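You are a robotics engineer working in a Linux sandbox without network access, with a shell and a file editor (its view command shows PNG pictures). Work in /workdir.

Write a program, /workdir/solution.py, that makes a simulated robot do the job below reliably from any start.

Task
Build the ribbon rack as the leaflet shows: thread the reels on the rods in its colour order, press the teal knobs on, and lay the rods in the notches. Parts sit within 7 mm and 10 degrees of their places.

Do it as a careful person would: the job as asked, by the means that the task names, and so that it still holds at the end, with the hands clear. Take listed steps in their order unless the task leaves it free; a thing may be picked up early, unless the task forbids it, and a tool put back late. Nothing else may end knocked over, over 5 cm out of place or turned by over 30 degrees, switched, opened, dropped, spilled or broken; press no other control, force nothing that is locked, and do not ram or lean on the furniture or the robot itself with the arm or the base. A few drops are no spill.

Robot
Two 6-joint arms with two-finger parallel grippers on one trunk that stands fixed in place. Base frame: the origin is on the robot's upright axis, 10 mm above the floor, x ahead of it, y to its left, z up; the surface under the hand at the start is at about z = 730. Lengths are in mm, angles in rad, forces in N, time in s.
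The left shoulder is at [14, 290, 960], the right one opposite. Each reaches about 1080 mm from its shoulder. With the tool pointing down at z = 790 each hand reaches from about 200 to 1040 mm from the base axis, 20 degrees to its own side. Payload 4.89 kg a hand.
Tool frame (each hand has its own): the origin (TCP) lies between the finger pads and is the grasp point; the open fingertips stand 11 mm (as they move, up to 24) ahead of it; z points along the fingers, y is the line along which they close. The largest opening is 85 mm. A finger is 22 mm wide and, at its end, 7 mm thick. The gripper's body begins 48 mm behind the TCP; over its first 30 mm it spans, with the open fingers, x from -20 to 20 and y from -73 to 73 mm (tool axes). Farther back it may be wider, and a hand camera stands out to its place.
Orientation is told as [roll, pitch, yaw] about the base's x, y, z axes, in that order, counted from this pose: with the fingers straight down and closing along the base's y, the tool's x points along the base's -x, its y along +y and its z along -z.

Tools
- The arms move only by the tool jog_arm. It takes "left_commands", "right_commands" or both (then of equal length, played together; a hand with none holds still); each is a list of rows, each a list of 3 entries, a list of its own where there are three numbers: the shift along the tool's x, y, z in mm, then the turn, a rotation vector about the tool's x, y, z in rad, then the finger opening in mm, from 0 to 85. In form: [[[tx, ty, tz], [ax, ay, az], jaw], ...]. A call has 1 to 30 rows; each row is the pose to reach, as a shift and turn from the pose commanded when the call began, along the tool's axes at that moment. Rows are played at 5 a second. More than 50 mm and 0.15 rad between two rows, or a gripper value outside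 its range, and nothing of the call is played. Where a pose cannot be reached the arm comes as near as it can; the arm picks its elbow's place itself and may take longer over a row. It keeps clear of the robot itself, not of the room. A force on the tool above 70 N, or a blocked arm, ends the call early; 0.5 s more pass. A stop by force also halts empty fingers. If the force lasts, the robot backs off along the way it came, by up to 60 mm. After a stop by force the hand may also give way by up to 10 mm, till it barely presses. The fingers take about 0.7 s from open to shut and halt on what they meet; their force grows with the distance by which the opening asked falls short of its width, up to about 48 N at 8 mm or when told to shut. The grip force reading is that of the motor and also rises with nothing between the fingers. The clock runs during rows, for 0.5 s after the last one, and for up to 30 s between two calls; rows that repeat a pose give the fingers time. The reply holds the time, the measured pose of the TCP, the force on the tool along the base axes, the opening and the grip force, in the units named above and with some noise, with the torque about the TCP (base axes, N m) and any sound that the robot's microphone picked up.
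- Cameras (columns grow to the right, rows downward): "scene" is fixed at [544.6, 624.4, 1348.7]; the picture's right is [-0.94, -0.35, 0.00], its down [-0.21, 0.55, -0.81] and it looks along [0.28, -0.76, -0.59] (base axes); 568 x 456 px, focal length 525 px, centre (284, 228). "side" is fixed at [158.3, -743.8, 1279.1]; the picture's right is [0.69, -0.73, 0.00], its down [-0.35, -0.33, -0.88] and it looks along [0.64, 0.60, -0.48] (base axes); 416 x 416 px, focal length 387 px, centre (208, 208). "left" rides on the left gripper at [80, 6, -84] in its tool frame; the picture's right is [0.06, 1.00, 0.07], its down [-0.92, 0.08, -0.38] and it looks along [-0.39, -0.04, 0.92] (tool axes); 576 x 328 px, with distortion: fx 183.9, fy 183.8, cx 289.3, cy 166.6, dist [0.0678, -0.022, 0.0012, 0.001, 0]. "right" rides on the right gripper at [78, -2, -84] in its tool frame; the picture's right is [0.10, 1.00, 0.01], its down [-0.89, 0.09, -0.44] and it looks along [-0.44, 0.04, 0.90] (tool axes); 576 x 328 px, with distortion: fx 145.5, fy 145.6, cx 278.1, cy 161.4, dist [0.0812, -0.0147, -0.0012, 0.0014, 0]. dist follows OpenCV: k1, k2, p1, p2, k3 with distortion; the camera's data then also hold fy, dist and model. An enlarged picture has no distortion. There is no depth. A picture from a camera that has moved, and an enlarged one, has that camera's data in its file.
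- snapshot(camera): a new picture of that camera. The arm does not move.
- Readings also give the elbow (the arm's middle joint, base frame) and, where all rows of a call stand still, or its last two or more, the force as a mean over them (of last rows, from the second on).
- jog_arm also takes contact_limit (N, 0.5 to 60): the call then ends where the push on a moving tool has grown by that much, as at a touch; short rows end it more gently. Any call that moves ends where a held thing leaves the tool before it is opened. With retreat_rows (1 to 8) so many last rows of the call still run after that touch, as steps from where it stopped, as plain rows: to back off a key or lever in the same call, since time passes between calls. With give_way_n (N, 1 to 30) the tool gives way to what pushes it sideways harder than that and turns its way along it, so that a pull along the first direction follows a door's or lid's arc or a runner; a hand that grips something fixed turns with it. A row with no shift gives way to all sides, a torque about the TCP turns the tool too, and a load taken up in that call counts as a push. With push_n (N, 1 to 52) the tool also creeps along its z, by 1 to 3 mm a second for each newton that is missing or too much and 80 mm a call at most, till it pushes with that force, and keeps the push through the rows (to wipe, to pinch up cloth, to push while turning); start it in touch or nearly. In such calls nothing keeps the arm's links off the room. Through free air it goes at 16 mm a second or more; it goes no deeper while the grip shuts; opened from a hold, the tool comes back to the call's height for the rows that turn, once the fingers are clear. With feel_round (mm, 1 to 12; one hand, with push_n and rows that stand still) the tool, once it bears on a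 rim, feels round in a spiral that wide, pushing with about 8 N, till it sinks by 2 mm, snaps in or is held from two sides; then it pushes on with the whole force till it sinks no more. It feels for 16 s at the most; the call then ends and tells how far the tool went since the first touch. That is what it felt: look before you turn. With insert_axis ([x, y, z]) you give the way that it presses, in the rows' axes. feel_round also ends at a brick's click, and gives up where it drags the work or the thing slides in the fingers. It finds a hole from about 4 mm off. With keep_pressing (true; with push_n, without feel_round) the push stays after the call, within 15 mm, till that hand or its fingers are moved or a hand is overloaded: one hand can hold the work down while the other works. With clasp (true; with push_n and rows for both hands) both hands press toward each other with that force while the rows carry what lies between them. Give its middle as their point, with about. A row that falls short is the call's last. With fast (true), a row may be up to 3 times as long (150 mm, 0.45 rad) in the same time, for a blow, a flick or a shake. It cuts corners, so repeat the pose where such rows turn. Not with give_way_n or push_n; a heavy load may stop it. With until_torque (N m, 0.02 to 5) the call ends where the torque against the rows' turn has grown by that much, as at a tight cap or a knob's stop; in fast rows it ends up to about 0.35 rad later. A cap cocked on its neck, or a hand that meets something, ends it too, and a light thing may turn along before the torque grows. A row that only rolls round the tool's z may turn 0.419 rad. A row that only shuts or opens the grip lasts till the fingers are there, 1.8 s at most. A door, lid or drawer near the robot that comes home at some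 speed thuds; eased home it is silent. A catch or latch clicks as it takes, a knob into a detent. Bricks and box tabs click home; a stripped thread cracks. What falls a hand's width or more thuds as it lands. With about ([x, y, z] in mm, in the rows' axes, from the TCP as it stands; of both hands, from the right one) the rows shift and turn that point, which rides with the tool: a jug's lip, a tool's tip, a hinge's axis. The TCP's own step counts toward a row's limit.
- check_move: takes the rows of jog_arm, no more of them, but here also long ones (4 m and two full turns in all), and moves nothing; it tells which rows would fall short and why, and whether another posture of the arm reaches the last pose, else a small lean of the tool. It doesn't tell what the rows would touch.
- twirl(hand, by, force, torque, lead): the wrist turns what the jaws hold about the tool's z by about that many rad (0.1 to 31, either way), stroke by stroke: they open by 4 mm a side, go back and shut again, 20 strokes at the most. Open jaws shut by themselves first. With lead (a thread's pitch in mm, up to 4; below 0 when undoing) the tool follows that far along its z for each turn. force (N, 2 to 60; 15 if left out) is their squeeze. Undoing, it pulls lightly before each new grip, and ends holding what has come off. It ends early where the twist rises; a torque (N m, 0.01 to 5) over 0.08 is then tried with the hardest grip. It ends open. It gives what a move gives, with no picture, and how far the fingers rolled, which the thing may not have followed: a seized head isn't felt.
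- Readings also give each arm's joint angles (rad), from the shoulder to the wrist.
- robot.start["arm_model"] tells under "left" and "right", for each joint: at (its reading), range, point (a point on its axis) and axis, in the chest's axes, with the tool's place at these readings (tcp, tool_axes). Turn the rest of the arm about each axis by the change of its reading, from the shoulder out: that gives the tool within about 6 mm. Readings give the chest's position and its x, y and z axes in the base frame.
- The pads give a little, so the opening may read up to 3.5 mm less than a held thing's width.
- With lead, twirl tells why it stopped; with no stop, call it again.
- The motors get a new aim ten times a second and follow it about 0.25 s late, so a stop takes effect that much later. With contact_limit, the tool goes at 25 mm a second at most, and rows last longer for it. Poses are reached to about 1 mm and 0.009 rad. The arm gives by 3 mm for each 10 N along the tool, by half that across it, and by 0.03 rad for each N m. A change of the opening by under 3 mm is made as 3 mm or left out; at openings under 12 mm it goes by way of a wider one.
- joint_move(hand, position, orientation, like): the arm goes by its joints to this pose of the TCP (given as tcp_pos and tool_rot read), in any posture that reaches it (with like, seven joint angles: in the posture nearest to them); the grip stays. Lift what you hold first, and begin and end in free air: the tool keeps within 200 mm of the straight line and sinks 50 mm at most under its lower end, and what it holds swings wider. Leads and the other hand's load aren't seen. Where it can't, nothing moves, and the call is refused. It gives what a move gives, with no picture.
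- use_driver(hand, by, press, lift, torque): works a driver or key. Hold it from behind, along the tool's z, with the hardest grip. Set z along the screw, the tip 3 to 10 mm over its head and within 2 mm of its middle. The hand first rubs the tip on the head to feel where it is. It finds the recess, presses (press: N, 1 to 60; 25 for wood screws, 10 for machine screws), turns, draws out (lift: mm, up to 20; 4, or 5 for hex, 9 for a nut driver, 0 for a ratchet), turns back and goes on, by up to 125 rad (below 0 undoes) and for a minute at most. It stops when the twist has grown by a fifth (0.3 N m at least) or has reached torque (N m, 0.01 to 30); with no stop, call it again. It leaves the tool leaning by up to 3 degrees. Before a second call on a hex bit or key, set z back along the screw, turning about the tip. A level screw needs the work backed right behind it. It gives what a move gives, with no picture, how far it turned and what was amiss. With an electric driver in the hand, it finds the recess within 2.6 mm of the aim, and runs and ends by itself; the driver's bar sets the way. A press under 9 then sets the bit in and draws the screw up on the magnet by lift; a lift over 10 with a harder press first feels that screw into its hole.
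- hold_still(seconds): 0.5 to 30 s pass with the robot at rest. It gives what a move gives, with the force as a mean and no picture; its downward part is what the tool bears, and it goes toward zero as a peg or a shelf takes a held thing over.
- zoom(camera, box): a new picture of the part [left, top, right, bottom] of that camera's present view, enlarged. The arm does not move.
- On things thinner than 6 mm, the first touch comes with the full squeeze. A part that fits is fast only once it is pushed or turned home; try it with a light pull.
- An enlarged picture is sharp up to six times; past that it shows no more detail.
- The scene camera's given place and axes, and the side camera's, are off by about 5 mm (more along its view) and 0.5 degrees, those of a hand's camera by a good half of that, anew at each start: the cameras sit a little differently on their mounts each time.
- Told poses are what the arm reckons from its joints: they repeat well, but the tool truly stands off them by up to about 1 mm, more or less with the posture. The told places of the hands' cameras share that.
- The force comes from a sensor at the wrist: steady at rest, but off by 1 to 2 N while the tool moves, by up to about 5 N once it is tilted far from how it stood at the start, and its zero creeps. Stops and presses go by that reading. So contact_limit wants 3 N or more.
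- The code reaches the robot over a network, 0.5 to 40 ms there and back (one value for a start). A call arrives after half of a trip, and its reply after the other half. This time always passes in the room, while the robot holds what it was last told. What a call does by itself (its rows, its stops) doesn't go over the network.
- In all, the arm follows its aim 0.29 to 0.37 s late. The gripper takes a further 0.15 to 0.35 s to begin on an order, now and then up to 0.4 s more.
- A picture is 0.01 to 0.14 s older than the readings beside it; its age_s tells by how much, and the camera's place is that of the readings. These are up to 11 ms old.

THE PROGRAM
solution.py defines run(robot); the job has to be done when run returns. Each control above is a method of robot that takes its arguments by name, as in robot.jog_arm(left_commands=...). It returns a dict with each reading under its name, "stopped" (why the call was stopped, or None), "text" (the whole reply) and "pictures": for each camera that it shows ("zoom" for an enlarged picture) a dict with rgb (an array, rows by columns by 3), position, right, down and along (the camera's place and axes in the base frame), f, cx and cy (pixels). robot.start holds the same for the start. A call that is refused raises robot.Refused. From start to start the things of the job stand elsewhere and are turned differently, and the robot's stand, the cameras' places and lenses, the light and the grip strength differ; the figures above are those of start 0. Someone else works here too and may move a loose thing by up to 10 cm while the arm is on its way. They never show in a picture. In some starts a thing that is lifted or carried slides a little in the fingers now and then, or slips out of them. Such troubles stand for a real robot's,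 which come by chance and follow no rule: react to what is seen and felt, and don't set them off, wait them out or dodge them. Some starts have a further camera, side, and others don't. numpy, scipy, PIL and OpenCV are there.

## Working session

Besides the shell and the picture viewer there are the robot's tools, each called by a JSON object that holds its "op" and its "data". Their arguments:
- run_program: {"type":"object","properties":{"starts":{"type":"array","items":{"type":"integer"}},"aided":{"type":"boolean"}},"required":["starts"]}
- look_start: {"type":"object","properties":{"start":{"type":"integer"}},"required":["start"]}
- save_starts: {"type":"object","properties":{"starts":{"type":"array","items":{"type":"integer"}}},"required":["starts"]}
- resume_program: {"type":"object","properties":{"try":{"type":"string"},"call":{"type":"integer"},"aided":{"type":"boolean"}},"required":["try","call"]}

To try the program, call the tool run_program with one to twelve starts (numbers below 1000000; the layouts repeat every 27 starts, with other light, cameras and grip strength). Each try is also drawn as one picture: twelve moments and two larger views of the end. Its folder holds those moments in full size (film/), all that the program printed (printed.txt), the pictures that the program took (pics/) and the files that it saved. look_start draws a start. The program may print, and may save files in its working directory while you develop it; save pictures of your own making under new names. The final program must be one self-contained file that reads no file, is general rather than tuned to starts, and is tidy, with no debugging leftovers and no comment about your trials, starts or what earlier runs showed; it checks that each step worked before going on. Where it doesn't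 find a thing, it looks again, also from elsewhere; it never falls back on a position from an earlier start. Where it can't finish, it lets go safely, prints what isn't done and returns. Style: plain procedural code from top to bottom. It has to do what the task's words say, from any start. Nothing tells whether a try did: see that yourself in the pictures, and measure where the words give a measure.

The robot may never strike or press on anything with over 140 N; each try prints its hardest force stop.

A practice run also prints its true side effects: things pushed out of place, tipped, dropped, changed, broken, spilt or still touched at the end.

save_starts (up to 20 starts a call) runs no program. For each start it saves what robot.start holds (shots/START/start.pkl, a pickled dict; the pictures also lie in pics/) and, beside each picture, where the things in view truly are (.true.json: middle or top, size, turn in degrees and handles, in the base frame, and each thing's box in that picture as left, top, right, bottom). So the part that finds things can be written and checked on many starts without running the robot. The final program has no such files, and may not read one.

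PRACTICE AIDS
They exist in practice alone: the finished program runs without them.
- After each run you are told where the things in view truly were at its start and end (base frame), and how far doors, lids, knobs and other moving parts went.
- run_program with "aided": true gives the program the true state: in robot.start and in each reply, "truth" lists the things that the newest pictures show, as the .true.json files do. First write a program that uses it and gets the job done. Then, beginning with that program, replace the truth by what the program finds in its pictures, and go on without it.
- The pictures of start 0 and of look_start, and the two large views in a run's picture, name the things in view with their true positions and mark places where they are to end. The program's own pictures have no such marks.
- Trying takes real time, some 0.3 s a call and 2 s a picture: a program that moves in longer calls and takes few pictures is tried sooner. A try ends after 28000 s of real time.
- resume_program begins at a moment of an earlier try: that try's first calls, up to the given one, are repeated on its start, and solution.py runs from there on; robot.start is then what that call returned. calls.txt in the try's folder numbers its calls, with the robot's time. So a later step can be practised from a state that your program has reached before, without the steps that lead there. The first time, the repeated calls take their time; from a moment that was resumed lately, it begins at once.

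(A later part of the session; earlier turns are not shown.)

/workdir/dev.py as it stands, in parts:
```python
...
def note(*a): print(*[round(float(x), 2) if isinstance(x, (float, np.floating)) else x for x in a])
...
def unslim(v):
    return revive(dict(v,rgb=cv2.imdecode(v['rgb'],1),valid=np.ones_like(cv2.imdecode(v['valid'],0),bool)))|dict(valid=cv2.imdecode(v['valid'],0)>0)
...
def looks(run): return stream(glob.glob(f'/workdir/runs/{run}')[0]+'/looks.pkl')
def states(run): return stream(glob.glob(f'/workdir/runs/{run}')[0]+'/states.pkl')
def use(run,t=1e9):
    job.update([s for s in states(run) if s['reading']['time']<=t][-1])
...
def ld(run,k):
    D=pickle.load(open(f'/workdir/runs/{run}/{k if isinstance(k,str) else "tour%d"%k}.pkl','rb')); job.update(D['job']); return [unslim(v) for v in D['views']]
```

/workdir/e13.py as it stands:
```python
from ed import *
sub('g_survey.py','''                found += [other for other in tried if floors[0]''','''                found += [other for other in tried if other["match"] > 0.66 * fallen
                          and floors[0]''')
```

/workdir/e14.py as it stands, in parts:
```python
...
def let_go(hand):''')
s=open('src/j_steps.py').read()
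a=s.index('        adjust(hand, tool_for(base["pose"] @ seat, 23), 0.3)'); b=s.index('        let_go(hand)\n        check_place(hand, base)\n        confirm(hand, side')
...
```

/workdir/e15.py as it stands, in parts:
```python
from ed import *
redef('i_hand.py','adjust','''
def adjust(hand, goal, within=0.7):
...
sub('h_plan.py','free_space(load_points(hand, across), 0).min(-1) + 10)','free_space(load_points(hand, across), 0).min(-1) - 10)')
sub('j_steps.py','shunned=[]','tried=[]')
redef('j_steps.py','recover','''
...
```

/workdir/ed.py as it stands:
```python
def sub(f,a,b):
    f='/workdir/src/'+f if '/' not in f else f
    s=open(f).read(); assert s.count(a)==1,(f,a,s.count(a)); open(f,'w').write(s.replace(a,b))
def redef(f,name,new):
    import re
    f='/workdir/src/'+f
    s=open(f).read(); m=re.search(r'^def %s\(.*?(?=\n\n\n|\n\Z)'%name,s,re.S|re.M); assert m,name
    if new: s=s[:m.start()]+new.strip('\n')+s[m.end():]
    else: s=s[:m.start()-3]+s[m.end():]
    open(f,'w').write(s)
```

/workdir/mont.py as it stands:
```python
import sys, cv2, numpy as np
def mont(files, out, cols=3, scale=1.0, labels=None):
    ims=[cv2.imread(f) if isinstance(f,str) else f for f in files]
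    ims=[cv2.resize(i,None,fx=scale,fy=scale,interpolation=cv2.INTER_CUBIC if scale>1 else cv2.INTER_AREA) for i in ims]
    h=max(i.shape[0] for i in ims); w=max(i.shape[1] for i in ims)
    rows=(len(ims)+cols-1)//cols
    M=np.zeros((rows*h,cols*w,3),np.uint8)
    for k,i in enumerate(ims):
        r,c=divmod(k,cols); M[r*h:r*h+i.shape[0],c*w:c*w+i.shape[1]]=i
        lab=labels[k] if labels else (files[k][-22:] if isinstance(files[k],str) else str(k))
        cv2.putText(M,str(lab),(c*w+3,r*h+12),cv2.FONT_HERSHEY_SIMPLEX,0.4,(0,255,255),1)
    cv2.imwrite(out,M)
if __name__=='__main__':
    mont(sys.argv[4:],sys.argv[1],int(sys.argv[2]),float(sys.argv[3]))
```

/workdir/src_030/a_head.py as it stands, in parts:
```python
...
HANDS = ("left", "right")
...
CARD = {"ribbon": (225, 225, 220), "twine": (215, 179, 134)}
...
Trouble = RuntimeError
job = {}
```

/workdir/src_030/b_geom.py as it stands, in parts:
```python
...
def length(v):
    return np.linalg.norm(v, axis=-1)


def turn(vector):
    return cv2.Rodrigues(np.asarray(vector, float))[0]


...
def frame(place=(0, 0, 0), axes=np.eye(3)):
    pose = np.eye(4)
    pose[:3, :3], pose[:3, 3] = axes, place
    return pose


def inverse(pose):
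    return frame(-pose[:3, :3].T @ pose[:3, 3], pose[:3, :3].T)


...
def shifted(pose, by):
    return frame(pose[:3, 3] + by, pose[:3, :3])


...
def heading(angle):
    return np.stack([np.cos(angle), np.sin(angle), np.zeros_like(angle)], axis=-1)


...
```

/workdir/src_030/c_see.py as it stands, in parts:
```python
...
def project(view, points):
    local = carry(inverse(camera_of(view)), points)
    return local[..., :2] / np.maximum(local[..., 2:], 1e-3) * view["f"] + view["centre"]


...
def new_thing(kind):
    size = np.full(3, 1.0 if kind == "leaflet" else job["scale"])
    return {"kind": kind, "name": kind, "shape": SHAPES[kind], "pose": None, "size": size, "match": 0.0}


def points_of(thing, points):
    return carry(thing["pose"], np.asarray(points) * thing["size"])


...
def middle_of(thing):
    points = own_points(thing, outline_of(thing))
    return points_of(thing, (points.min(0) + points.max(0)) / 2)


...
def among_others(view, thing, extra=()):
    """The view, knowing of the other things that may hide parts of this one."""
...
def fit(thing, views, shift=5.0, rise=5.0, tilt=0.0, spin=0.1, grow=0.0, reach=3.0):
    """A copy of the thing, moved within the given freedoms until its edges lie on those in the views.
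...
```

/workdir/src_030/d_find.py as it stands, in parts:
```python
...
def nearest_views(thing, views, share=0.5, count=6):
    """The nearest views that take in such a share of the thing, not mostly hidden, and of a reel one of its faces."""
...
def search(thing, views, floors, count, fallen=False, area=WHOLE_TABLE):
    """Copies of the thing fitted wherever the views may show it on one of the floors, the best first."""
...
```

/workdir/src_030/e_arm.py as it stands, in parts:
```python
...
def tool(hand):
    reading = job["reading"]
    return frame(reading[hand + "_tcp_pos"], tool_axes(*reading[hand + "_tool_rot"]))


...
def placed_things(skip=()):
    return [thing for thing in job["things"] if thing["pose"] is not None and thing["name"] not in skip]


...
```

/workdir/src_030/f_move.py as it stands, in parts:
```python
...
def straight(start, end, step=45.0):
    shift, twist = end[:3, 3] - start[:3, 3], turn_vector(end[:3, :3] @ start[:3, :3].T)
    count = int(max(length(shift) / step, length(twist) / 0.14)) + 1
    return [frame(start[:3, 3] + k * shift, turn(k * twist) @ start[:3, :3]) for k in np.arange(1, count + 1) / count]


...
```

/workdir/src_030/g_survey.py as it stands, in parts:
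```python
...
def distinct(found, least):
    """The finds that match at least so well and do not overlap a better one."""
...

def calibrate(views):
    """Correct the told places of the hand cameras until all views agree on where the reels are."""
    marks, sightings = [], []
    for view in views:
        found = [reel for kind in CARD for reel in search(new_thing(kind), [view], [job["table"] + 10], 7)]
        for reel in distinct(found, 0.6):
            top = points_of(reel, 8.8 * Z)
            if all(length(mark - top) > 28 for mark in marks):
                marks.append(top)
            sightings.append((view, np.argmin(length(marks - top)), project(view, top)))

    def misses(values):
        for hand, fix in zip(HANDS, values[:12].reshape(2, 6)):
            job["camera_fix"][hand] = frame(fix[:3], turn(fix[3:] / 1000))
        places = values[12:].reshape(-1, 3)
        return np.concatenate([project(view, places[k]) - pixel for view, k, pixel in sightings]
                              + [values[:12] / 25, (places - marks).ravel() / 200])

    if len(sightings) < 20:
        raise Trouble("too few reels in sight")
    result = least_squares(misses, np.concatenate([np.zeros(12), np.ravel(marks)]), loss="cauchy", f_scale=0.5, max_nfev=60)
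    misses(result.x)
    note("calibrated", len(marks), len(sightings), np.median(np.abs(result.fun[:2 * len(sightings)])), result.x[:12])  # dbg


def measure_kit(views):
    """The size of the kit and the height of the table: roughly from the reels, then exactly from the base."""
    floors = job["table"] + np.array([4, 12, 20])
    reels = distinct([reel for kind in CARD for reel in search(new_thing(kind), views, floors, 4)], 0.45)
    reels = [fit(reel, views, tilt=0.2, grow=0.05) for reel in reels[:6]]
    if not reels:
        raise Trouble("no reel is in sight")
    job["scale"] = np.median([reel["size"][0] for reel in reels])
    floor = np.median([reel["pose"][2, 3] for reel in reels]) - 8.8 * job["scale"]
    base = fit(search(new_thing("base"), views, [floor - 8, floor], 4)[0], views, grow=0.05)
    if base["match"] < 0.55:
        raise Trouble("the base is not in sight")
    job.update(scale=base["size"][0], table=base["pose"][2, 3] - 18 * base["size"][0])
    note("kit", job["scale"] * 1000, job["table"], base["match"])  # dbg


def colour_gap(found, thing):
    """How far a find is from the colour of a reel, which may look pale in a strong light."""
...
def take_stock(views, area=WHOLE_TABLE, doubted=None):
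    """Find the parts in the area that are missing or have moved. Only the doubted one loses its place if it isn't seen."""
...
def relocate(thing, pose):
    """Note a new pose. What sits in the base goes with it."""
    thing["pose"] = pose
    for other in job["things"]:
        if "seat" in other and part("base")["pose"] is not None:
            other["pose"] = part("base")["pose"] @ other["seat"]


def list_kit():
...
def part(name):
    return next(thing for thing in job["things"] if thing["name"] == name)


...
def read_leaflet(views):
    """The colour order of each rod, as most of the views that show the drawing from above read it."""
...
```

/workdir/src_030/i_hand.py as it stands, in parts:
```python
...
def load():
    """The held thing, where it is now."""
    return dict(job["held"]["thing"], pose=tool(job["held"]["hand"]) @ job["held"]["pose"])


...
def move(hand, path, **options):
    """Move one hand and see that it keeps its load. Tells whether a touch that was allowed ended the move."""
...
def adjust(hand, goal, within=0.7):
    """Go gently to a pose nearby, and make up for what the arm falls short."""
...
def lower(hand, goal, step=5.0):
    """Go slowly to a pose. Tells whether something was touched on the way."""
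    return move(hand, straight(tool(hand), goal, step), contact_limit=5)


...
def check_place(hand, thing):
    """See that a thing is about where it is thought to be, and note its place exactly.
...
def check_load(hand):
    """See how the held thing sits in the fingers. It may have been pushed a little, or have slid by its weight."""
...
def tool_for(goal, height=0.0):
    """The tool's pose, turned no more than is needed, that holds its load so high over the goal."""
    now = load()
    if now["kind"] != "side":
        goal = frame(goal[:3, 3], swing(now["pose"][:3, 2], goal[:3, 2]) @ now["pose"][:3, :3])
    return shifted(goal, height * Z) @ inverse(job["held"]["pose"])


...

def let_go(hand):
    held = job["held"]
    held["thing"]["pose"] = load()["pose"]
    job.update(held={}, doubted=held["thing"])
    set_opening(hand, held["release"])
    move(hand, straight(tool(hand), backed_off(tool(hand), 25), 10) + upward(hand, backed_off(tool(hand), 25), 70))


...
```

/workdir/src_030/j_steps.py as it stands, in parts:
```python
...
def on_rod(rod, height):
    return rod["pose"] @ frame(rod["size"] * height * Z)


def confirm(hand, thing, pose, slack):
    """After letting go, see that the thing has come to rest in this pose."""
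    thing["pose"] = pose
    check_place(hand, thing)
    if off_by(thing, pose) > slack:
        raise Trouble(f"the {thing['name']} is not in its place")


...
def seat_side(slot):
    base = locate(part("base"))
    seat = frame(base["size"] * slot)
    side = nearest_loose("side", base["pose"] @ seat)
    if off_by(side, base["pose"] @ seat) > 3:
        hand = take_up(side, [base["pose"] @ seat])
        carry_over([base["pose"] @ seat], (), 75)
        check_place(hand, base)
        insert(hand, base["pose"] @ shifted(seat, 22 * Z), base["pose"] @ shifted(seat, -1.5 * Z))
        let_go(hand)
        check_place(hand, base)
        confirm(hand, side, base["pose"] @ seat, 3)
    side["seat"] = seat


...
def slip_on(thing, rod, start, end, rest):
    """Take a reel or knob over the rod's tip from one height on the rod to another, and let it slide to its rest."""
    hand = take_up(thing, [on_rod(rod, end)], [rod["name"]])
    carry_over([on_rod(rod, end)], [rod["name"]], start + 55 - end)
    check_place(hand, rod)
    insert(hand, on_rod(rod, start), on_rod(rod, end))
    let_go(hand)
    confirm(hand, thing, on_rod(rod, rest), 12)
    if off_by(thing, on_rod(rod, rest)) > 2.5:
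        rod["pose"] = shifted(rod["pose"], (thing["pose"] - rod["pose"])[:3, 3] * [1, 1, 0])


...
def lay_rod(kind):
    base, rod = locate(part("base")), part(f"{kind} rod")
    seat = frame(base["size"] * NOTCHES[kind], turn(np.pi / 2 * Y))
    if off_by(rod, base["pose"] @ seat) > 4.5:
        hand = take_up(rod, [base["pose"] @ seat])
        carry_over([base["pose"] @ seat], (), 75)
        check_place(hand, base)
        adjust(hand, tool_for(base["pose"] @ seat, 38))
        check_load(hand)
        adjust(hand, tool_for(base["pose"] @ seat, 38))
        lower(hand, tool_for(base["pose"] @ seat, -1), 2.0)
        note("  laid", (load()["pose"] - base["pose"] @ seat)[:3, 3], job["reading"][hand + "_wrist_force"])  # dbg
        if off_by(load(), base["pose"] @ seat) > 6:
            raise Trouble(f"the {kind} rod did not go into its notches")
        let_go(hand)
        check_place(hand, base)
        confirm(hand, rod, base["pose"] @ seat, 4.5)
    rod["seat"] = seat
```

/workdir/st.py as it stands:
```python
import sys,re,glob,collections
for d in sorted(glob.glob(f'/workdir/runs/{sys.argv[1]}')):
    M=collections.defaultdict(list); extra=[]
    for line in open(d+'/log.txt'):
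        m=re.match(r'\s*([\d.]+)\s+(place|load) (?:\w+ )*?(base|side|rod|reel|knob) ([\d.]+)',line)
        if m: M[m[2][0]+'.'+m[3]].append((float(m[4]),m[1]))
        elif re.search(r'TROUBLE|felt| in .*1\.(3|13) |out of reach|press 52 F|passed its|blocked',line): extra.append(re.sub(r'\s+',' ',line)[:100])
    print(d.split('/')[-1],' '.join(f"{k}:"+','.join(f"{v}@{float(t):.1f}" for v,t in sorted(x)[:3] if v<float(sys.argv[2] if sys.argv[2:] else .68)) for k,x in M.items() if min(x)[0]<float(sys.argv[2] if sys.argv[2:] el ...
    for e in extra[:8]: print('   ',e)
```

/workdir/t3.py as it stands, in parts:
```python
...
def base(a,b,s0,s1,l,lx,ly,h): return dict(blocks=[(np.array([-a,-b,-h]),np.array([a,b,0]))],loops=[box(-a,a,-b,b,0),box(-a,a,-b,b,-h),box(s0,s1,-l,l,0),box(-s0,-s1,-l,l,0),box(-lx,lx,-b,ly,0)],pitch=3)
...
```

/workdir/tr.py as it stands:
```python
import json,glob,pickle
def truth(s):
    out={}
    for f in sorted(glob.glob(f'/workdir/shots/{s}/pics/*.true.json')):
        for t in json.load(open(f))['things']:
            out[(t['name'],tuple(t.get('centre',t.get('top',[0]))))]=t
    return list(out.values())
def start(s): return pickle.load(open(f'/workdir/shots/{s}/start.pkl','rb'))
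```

View /workdir/v/a.png

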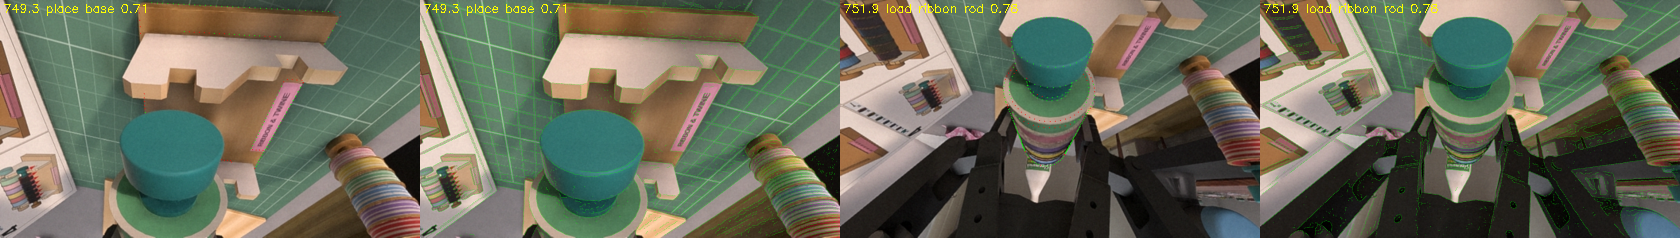

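```bash
cd /workdir && cat > t44.py <<'E'
from dev import *
for run in sys.argv[1:]:
  L=looks(run)
  for i,l in enumerate(L):
    if l['thing']['kind']=='base' and L[i-1]['tag']=='load' and L[i-1]['thing'].get('knob') and L[i+1]['tag']=='load':
        use(run,l['time']); v=unslim(l['view']); base=l['found']; relocate(part('base'),base['pose'])
        extra=[o for o in l['view']['others'] if o.get('kind') in (None,'rod')]
        ld_=L[i-1]['found']
        for t in job['things']:
            if t['name']==ld_['name']: t['pose']=None
        v['others']=l['view']['others']
        f=fit(base,[v],shift=4,rise=6,spin=.05); d=inverse(base['pose'])@f['pose']
        out=f"{run[4:]} {l['time']:.0f} {ld_['name'][:3]} base {base['pose'][:3,3].round(1)} {base['match']:.2f} free {f['match']:.2f} {d[:3,3].round(1)} |"
        for s in placed_things():
            if s['kind']=='side':
                w=among_others(v,s,extra); g=fit(s,[w],shift=3,rise=.2,spin=.01); out+=f" x{s['seat'][0,3]:.0f} {g['match']:.2f} {(inverse(s['pose'])@g['pose'])[:2,3].round(1)}"
        print(out)
E
python t44.py 030_start51 030_start55 030_start53 030_start54 030_start56 030_start58
```

```text
start51 749 rib base [653.1 -92.1 762.6] 0.71 free 0.78 [0.2 0.7 1.4] | x-62 0.62 [-1.7  0.8] x62 0.74 [-2.5  0.1]
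start51 853 rib base [653.  -92.1 762.1] 0.72 free 0.79 [0.3 1.  2.1] | x-62 0.64 [-2.1  0.8] x62 0.72 [-2.8  0.1]
start51 958 rib base [653.8 -92.  763.3] 0.75 free 0.80 [0.1 0.4 0.9] | x-62 0.62 [-1.   0.8] x62 0.81 [-2.4 -0.2]
start51 1064 rib base [652.7 -91.9 761.5] 0.71 free 0.81 [0.4 1.3 2.7] | x-62 0.63 [-2.6  0.7] x62 0.64 [-2.8  0.3]
start51 1173 rib base [653.3 -92.  762. ] 0.75 free 0.79 [0.3 1.  2. ] | x-62 0.60 [-2.   0.3] x62 0.71 [-2.6 -0.2]
start51 1280 rib base [654.1 -92.2 763.3] 0.74 free 0.75 [0.1 0.3 0.7] | x-62 0.60 [-1.   0.4] x62 0.80 [-2.4 -0.5]
start55 703 rib base [809.   -2.5 755.6] 0.90 free 0.90 [0.  0.1 0.2] | x61 0.90 [ 0.5 -0. ] x-61 0.56 [0.9 0.7]
start55 734 rib base [809.1  -2.6 755.7] 0.89 free 0.89 [0. 0. 0.] | x61 0.88 [ 0.5 -0.2] x-61 0.55 [1.1 1. ]
start55 773 twi base [808.1  -2.6 755.7] 0.85 free 0.90 [-0.2 -0.1 -0.9] | x61 0.72 [ 0.8 -0.3] x-61 0.19 [1.4 0.8]
start53 710 rib base [ 670.1 -144.3  749.9] 0.87 free 0.87 [0.  0.1 0.2] | x-64 0.54 [0.5 1. ] x64 0.78 [0.4 0.1]
start53 748 twi base [ 670.  -143.7  750. ] 0.86 free 0.85 [0.  0.  0.2] | x-64 0.26 [0.3 0.4] x64 0.76 [ 0.8 -0.3]
start54 736 rib base [ 790.5 -139.8  748.5] 0.91 free 0.91 [0.2 0.1 0.3] | x-62 0.69 [-0.1  0.1] x62 0.88 [0.8 0.1]
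start54 773 twi base [ 790.1 -140.9  748.4] 0.86 free 0.85 [-0.1  0.  -0.6] | x-62 0.33 [0.6 0.2] x62 0.68 [ 0.7 -0.4]
start56 766 rib base [ 840.  -127.1  762.5] 0.93 free 0.94 [-0.  -0.1 -0.3] | x65 0.77 [ 0.9 -0.5] x-65 0.38 [1.6 0.8]
start56 803 twi base [ 840.  -127.2  762.5] 0.93 free 0.93 [-0.1  0.  -0.2] | x65 0.70 [ 0.7 -0.2] x-65 0.28 [0.9 0.6]
start58 770 rib base [779.6 -92.6 749.8] 0.91 free 0.92 [-0.1 -0.2 -0.5] | x-64 0.75 [1.  0.9] x64 0.86 [0.3 0.2]
start58 809 twi base [781.  -93.  749.8] 0.73 free 0.73 [1.3 0.2 1.3] | x-64 0.25 [0.4 0.7] x64 0.86 [0.2 1.2]
```

```bash
cd /workdir && cat > t45.py <<'E'
from dev import *
import re,dev
dev.note=lambda *a:None
def second(views):
    reels=[t for t in placed_things() if t['kind'] in CARD]; S=[]
    marks=[points_of(r,8.8*Z) for r in reels]
    for k,r in enumerate(reels):
        for v in nearest_views(r,views,0.9,16):
            f=fit(r,[v],shift=3,rise=.2,reach=2)
            if f['match']>.55: S.append((v,k,project(v,points_of(f,8.8*Z))))
    def misses(values):
        for hand, fix in zip(HANDS, values[:12].reshape(2, 6)):
            job["camera_fix"][hand] = frame(fix[:3], turn(fix[3:] / 1000))
        places = values[12:].reshape(-1, 3)
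        return np.concatenate([project(view, places[k]) - pixel for view, k, pixel in S]+ [values[:12] / W, (places - marks).ravel() / 200])
    out=''
    for W in (25,4):
        R=least_squares(misses, np.concatenate([np.zeros(12), np.ravel(marks)]), loss="cauchy", f_scale=0.5, max_nfev=60)
        out+=f" n={len(S)} dz {np.median(R.x[12:].reshape(-1,3)-marks,0)[2]:.1f} fix {R.x[[0,1,2,6,7,8]].round(1)}"
    return out
for run in sys.argv[1:]:
    log=open(f'runs/{run}/log.txt').read()
    P=[float(m.split()[2]) for m in re.findall(r'press 15 False \[(.*?)\]',log)]
    I=[float(m.split()[2]) for m in re.findall(r'stop .*\n.* in \[(.*?)\]',log)]
    views=ld(run,1); job.update(states(run)[1])
    f0=np.concatenate([job['camera_fix'][h][:3,3] for h in HANDS]).round(1)
    print(run[4:],'press',P,'in',[x for x in I if x<8][:2],f0,second(views),flush=True)
E
python t45.py 030_start51 028_start48 030_start52 030_start53 030_start54 030_start55 > o1.txt & python t45.py 030_start56 030_start57 030_start58 030_start59 028_start38 028_start39 > o2.txt; wait; cat o1.txt o2.txt | sed 's/  */ /g'
```

```text
start51 press [2.64, 3.31] in [2.9, 1.58] [-0.7 -1.3 3.8 -1.5 -2.5 1.3] n=52 dz 2.5 fix [-0.4 -0.6 3.2 -1. -1. 0.1] n=52 dz 2.6 fix [-0.3 -0.5 3.2 -0.8 -1.6 -0. ]
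start48 press [] in [1.69] [ 6.8 -0.6 3. 0.7 -0.7 -1.7] n=52 dz 0.9 fix [ 4.4 -0.4 2.5 0.7 -0.8 -2.2] n=52 dz 1.0 fix [ 4.1 0. 2.5 0.8 -0.6 -2.2]
start52 press [] in [6.86] [-3.5 0.5 7.7 -1.5 -2.8 3.9] n=68 dz 0.1 fix [-3.5 0.4 7.7 -1.9 -2.5 3.8] n=68 dz 0.1 fix [-3.5 0.3 7.7 -1.7 -2.6 3.7]
start53 press [1.25, 0.71] in [0.97] [ 1.5 0.2 4. 0.7 -3.6 0.4] n=48 dz 0.3 fix [ 0.7 -0.1 3.7 0.9 -3.3 0.1] n=48 dz 0.6 fix [ 0.2 -0.9 3.1 0.8 -3.5 -0.1]
start54 press [0.72, 0.64] in [] [-0.8 1. -2.9 2. -0.2 -4.7] n=71 dz 0.2 fix [-1.1 0.5 -3. 2. -0.4 -5. ] n=71 dz 0.2 fix [-1.1 0.4 -2.9 1.8 -0.3 -4.9]
start55 press [1.34, 0.81] in [] [-2.1 -0.2 3. 2.8 0.7 -2.2] n=66 dz -0.1 fix [-2.1 -0.1 3. 2.8 0.6 -2.2] n=66 dz -0.0 fix [-2.1 0.1 3. 2.8 0.5 -2.2]
start56 press [] in [] [-0.6 -2.4 1. -1.8 -3.5 -1.5] n=65 dz 0.1 fix [-1.3 -1.9 0.7 -1.9 -3.5 -1.5] n=65 dz 0.1 fix [-1.2 -1.4 0.7 -1.8 -3.6 -1.5]
start57 press [0.79] in [] [-1.4 0.3 1.9 2.3 -6.5 4. ] n=56 dz 0.1 fix [-1.6 0.2 1.7 2.6 -6.5 3.8] n=56 dz -0.0 fix [-1.4 -0.2 1.8 3. -6.3 3.8]
start58 press [1.5] in [] [ 1.6 -3.8 1.2 0.2 -1.3 1.4] n=67 dz -0.1 fix [ 1.5 -4. 1.3 0. -1.8 1.6] n=67 dz -0.1 fix [ 1.4 -3.8 1.2 0.1 -1.9 1.5]
start59 press [0.49, 0.87] in [7.11] [-3.5 2. -1.4 0. -1. 4.7] n=64 dz 0.2 fix [-3.5 2. -1.4 0.1 -1.3 4.6] n=64 dz 0.2 fix [-3.3 1.7 -1.5 0.3 -1.7 4.5]
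start38 press [] in [4.39] [-0.2 0.7 8.8 0.5 -0.8 4.2] n=56 dz -0.1 fix [ 0.2 0.4 8.8 0.1 -1.2 4.2] n=56 dz -0.1 fix [ 0.2 0.6 8.8 -0. -1.4 4.2]
start39 press [0.21] in [] [ 0.9 -0.8 -3.8 1. 1.6 2.6] n=64 dz -0.4 fix [ 1.1 -1.2 -3.5 1.6 1.5 2.7] n=64 dz -0.4 fix [ 1.2 -1.1 -3.3 2.2 1.4 2.5]
```

```bash
cd /workdir && cat > e16.py <<'E'
from ed import *
redef('g_survey.py','calibrate','''
def agree_on(marks, sightings):
    """Correct the told places of the hand cameras until all sightings of each mark meet in one point."""
    def misses(values):
        for hand, fix in zip(HANDS, values[:12].reshape(2, 6)):
            job["camera_fix"][hand] = frame(fix[:3], turn(fix[3:] / 1000))
        places = values[12:].reshape(-1, 3)
        return np.concatenate([project(view, places[k]) - pixel for view, k, pixel in sightings]
                              + [values[:12] / 25, (places - marks).ravel() / 200])

    if len(sightings) < 20:
        raise Trouble("too few reels in sight")
    result = least_squares(misses, np.concatenate([np.zeros(12), np.ravel(marks)]), loss="cauchy", f_scale=0.5, max_nfev=60)
    misses(result.x)
    note("calibrated", len(marks), len(sightings), np.median(np.abs(result.fun[:2 * len(sightings)])), result.x[:12], result.nfev)  # dbg


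def calibrate_roughly(views):
    """Calibrate the cameras on the reels that each view shows by itself."""
    marks, sightings = [], []
    for view in views:
        found = [reel for kind in CARD for reel in search(new_thing(kind), [view], [job["table"] + 10], 7)]
        for reel in distinct(found, 0.6):
            top = points_of(reel, 8.8 * Z)
            if all(length(mark - top) > 28 for mark in marks):
                marks.append(top)
            sightings.append((view, np.argmin(length(marks - top)), project(view, top)))
    agree_on(marks, sightings)


def calibrate_finely(views, reels):
    """Calibrate the cameras on reels whose height, lean and size are known."""
    fits = [(view, k, fit(reel, [view], shift=3, rise=0.2, reach=2))
            for k, reel in enumerate(reels) for view in nearest_views(reel, views, 0.9, len(views))]
    agree_on([points_of(reel, 8.8 * Z) for reel in reels],
             [(view, k, project(view, points_of(reel, 8.8 * Z))) for view, k, reel in fits if reel["match"] > 0.55])
''')
redef('g_survey.py','measure_kit','''
def measure_kit(views):
    """The size of the kit and the height of the table: roughly from the reels, then exactly from the base."""
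    calibrate_roughly(views)
    floors = job["table"] + np.array([4, 12, 20])
    reels = distinct([reel for kind in CARD for reel in search(new_thing(kind), views, floors, 9)], 0.5)
    for _ in range(2):
        reels = [fit(reel, nearest_views(reel, views), tilt=0.2, grow=0.05) for reel in reels]
        calibrate_finely(views, reels)
    job["scale"] = np.median([reel["size"][0] for reel in reels])
    floor = np.median([reel["pose"][2, 3] for reel in reels]) - 8.8 * job["scale"]
    base = fit(search(new_thing("base"), views, [floor - 8, floor], 4)[0], views, grow=0.05)
    if base["match"] < 0.55:
        raise Trouble("the base is not in sight")
    job.update(scale=base["size"][0], table=base["pose"][2, 3] - 18 * base["size"][0])
    note("kit", job["scale"] * 1000, job["table"], base["match"])  # dbg
''')
sub('i_hand.py','    calibrate(views)\n','')
redef('i_hand.py','insert','''
def insert(hand, start, end, depth, step):
    """Take the held thing down from one pose to another. Where it doesn't get so deep, lift it and try a step aside."""
    for aside in [0 * Z, *step * heading(np.arange(6) * np.pi / 3)]:
        adjust(hand, tool_for(shifted(start, aside)), step / 3)
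        lower(hand, tool_for(shifted(end, aside)), 2.0)
        note("  in", (load()["pose"] - end)[:3, 3], aside, job["reading"][hand + "_wrist_force"])  # dbg
        if (start - load()["pose"])[2, 3] > depth * job["scale"]:
            return
        move(hand, straight(tool(hand), tool_for(shifted(start, aside)), 10))
        check_load(hand)
    raise Trouble(f"the {load()['name']} did not go into its place")
''')
sub('j_steps.py','base["pose"] @ shifted(seat, -1.5 * Z))','base["pose"] @ shifted(seat, -1.5 * Z), depth=11.5, step=1.3)')
sub('j_steps.py','insert(hand, on_rod(rod, start), on_rod(rod, end))','insert(hand, on_rod(rod, start), on_rod(rod, end), depth=11.5, step=1.4)')
s=open('src/j_steps.py').read()
a=s.index('        adjust(hand, tool_for(base["pose"] @ seat, 38))'); b=s.index('        let_go(hand)\n        check_place(hand, base)\n        confirm(hand, rod')
s=s[:a]+'        insert(hand, base["pose"] @ shifted(seat, 38 * Z), base["pose"] @ shifted(seat, -Z), depth=31, step=2.4)\n'+s[b:]
open('src/j_steps.py','w').write(s)
E
python e16.py && ./build.sh; sed -i 's/ in .\*1\\.(3|13) |/ in .*\\] \\[(?!0. 0. 0.).*\\] \\[|/' st.py; grep -n "TROUBLE" st.py; cat reg.py
```

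```text
1769 solution.py
7:        elif re.search(r'TROUBLE|felt| in .*\] \[(?!0. 0. 0.).*\] \[|out of reach|press 52 F|passed its|blocked',line): extra.append(re.sub(r'\s+',' ',line)[:100])
from dev import *
import dev
dev.note=lambda *a: None
for run in sys.argv[1:]:
    S=[s for s in states(run) if s['left']==21][0]; V=ld(run,S['tours']); job.update(S); old={t['name']:t for t in job['things']}; t0=time.time()
    job['things']=list_kit(); take_stock(V); out=[]
    for t in job['things']:
        olds=[o for o in old.values() if o['pose'] is not None and (o['name']==t['name'] if 'colour' in t else o['kind']==t['kind'])]
        if t['pose'] is None: out.append(('LOST ' if old[t['name']]['pose'] is not None else 'none ')+t['name'])
        else:
            d=min([length(middle_of(o)-middle_of(t)) for o in olds]+[999])
            if d>2 or t['match']<0.66 and t['kind'] not in ('board','leaflet'): out.append(f"{t['name']} {t['match']:.2f} d{d:.0f}")
    try: read_leaflet(V); ok=all(part(k+' rod')['order']==old[k+' rod']['order'] for k in CARD)
    except Exception as e: ok=str(e)
    print(run,ok,out,round(time.time()-t0),flush=True)
```

```bash
cd /workdir && cat > reg2.py <<'E'
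from dev import *
import dev
N=[]
dev.note=lambda *a: N.append(a)
for run in sys.argv[1:]:
    S=[s for s in states(run) if s['left']==21][0]; V=ld(run,S['tours']); job.update(S); old={t['name']:t for t in job['things']}; t0=time.time(); N.clear()
    job.update(things=[], camera_fix={hand: np.eye(4) for hand in HANDS}, scale=0.96, table=732.0)
    measure_kit(V); t1=time.time()
    job['things']=list_kit(); take_stock(V); out=[]
    for t in job['things']:
        olds=[o for o in old.values() if o['pose'] is not None and (o['name']==t['name'] if 'colour' in t else o['kind']==t['kind'])]
        if t['pose'] is None: out.append(('LOST ' if old[t['name']]['pose'] is not None else 'none ')+t['name'])
        else:
            d=min([length(middle_of(o)-middle_of(t)) for o in olds]+[999])
            if d>5 or t['match']<0.66 and t['kind'] not in ('board','leaflet'): out.append(f"{t['name']} {t['match']:.2f} d{d:.0f}")
    try: read_leaflet(V); ok=all(part(k+' rod')['order']==old[k+' rod']['order'] for k in CARD)
    except Exception as e: ok=str(e)
    print(run[4:],ok,[(n[1],n[2],round(float(n[3]),2)) for n in N if n[0]=='calibrated'],f"ds {1000*(job['scale']-S['scale']):.0f} dz {job['table']-S['table']:.1f} m {np.mean([t['match'] for t in old.values()]):.3f}>{np.mean([t['match'] for t in job['things']]):.3f}",out,round(t1-t0),round(time.time()-t1),flush=True)
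E
python reg2.py 030_start51 028_start48 030_start5[2-7:] 2>&1 | head -0; (cd runs; ls -d 030_start5[1-7] 028_start48 025_start34) | xargs python reg2.py > o1.txt 2>&1 & (cd runs; ls -d 030_start5[89] 030_start6* 028_start3[789] 028_start50) | xargs python reg2.py > o2.txt 2>&1; wait; cat o1.txt o2.txt
```

```text
start34 True [(15, 50, 0.1), (12, 46, 0.11), (12, 49, 0.12)] ds -0 dz -0.1 m 0.807>0.817 ['pink twine reel 0.63 d0'] 16 41
start48 True [(12, 46, 0.1), (13, 51, 0.08), (13, 52, 0.09)] ds -1 dz 0.2 m 0.844>0.851 [] 13 25
start51 True [(12, 45, 0.16), (13, 52, 0.11), (13, 53, 0.1)] ds -3 dz 1.0 m 0.815>0.825 ['leaflet 0.53 d6'] 17 27
start52 True [(17, 78, 0.1), (11, 66, 0.11), (11, 66, 0.11)] ds 0 dz 0.0 m 0.864>0.864 [] 23 28
start53 True [(14, 54, 0.09), (12, 49, 0.09), (12, 49, 0.09)] ds 0 dz 0.1 m 0.855>0.857 [] 14 27
start54 True [(12, 72, 0.15), (12, 71, 0.18), (12, 71, 0.18)] ds 0 dz -0.1 m 0.847>0.844 ['leaflet 0.67 d10'] 15 33
start55 True [(14, 63, 0.08), (14, 68, 0.09), (14, 69, 0.09)] ds 0 dz -0.1 m 0.877>0.877 [] 14 33
start56 True [(13, 55, 0.1), (12, 66, 0.13), (12, 67, 0.14)] ds -0 dz 0.1 m 0.848>0.847 [] 16 27
start57 True [(13, 51, 0.1), (12, 56, 0.11), (12, 56, 0.11)] ds -1 dz 0.2 m 0.816>0.812 [] 13 46
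start37 True [(13, 63, 0.11), (10, 54, 0.12), (10, 53, 0.12)] ds 0 dz -0.0 m 0.823>0.820 ['none yellow ribbon reel'] 16 34
start38 True [(17, 58, 0.12), (12, 56, 0.12), (12, 57, 0.12)] ds 0 dz -0.0 m 0.869>0.865 [] 16 29
start39 True [(14, 68, 0.17), (13, 65, 0.2), (13, 65, 0.2)] ds 0 dz -0.6 m 0.850>0.855 [] 19 32
start50 True [(14, 47, 0.1), (12, 53, 0.09), (12, 52, 0.09)] ds 0 dz -0.1 m 0.834>0.835 [] 20 44
start58 True [(13, 74, 0.12), (12, 67, 0.12), (12, 67, 0.12)] ds 0 dz -0.1 m 0.859>0.857 ['leaflet 0.62 d6'] 14 32
start59 True [(14, 71, 0.12), (13, 64, 0.11), (13, 64, 0.11)] ds -0 dz 0.0 m 0.872>0.872 [] 16 31
start60 True [(13, 64, 0.12), (11, 67, 0.09), (11, 67, 0.09)] ds 0 dz -0.1 m 0.851>0.850 [] 13 26
start61 True [(14, 65, 0.09), (12, 59, 0.08), (12, 59, 0.08)] ds 0 dz 0.1 m 0.874>0.876 [] 13 38
start62 True [(13, 55, 0.09), (11, 54, 0.08), (11, 54, 0.08)] ds 0 dz -0.0 m 0.854>0.853 ['yellow twine reel 0.60 d0'] 13 32
```

```bash
cd /workdir && ls && cat build.sh && wc -l src/*.py solution.py
```

```text
__pycache__
build.sh
dbg.py
dev.py
e1.py
e10.py
e11.py
e12.py
e13.py
e14.py
e15.py
e16.py
e2.py
e3.py
e4.py
e5.py
e6.py
e7.py
e8.py
e9.py
ed.py
fix0.pkl
fp.py
lg.sh
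lib0.py
lib1.py
lk.py
m_survey.py
mc.py
mont.py
o.py
o1.txt
o2.txt
pf.py
pics
reg.py
reg2.py
runs
shots
solution.py
src
src_024
src_027
src_030
st.py
start0
t1.py
t10.py
t11.py
t12.py
t2.py
t20.py
t21.py
t22.py
t23.py
t24.py
t25.py
t26.py
t27.py
t28.py
t3.py
t30.py
t31.py
t32.py
t33.py
t34.py
t35.py
t36.py
t37.py
t38.py
t39.py
t4.py
t40.py
t41.py
t42.py
t43.py
t44.py
t45.py
t5.py
t6.py
t7.py
t8.py
t9.py
tr.py
v
x1.py
x2.py
#!/bin/bash
# usage: build.sh [main file] ; FINAL=1 strips debug lines
cd /workdir
main=${1:-src/z_main.py}
if [ -n "$FINAL" ]; then cat src/[a-y]_*.py $main | grep -v '# dbg' > solution.py
else cat src/[a-y]_*.py dbg.py $main > solution.py; fi
python -m py_compile solution.py && wc -l solution.py
    69 src/a_head.py
   109 src/b_geom.py
   251 src/c_see.py
   180 src/d_find.py
   101 src/e_arm.py
    80 src/f_move.py
   206 src/g_survey.py
   222 src/h_plan.py
   316 src/i_hand.py
   146 src/j_steps.py
    53 src/z_main.py
  1769 solution.py
  3502 total
```

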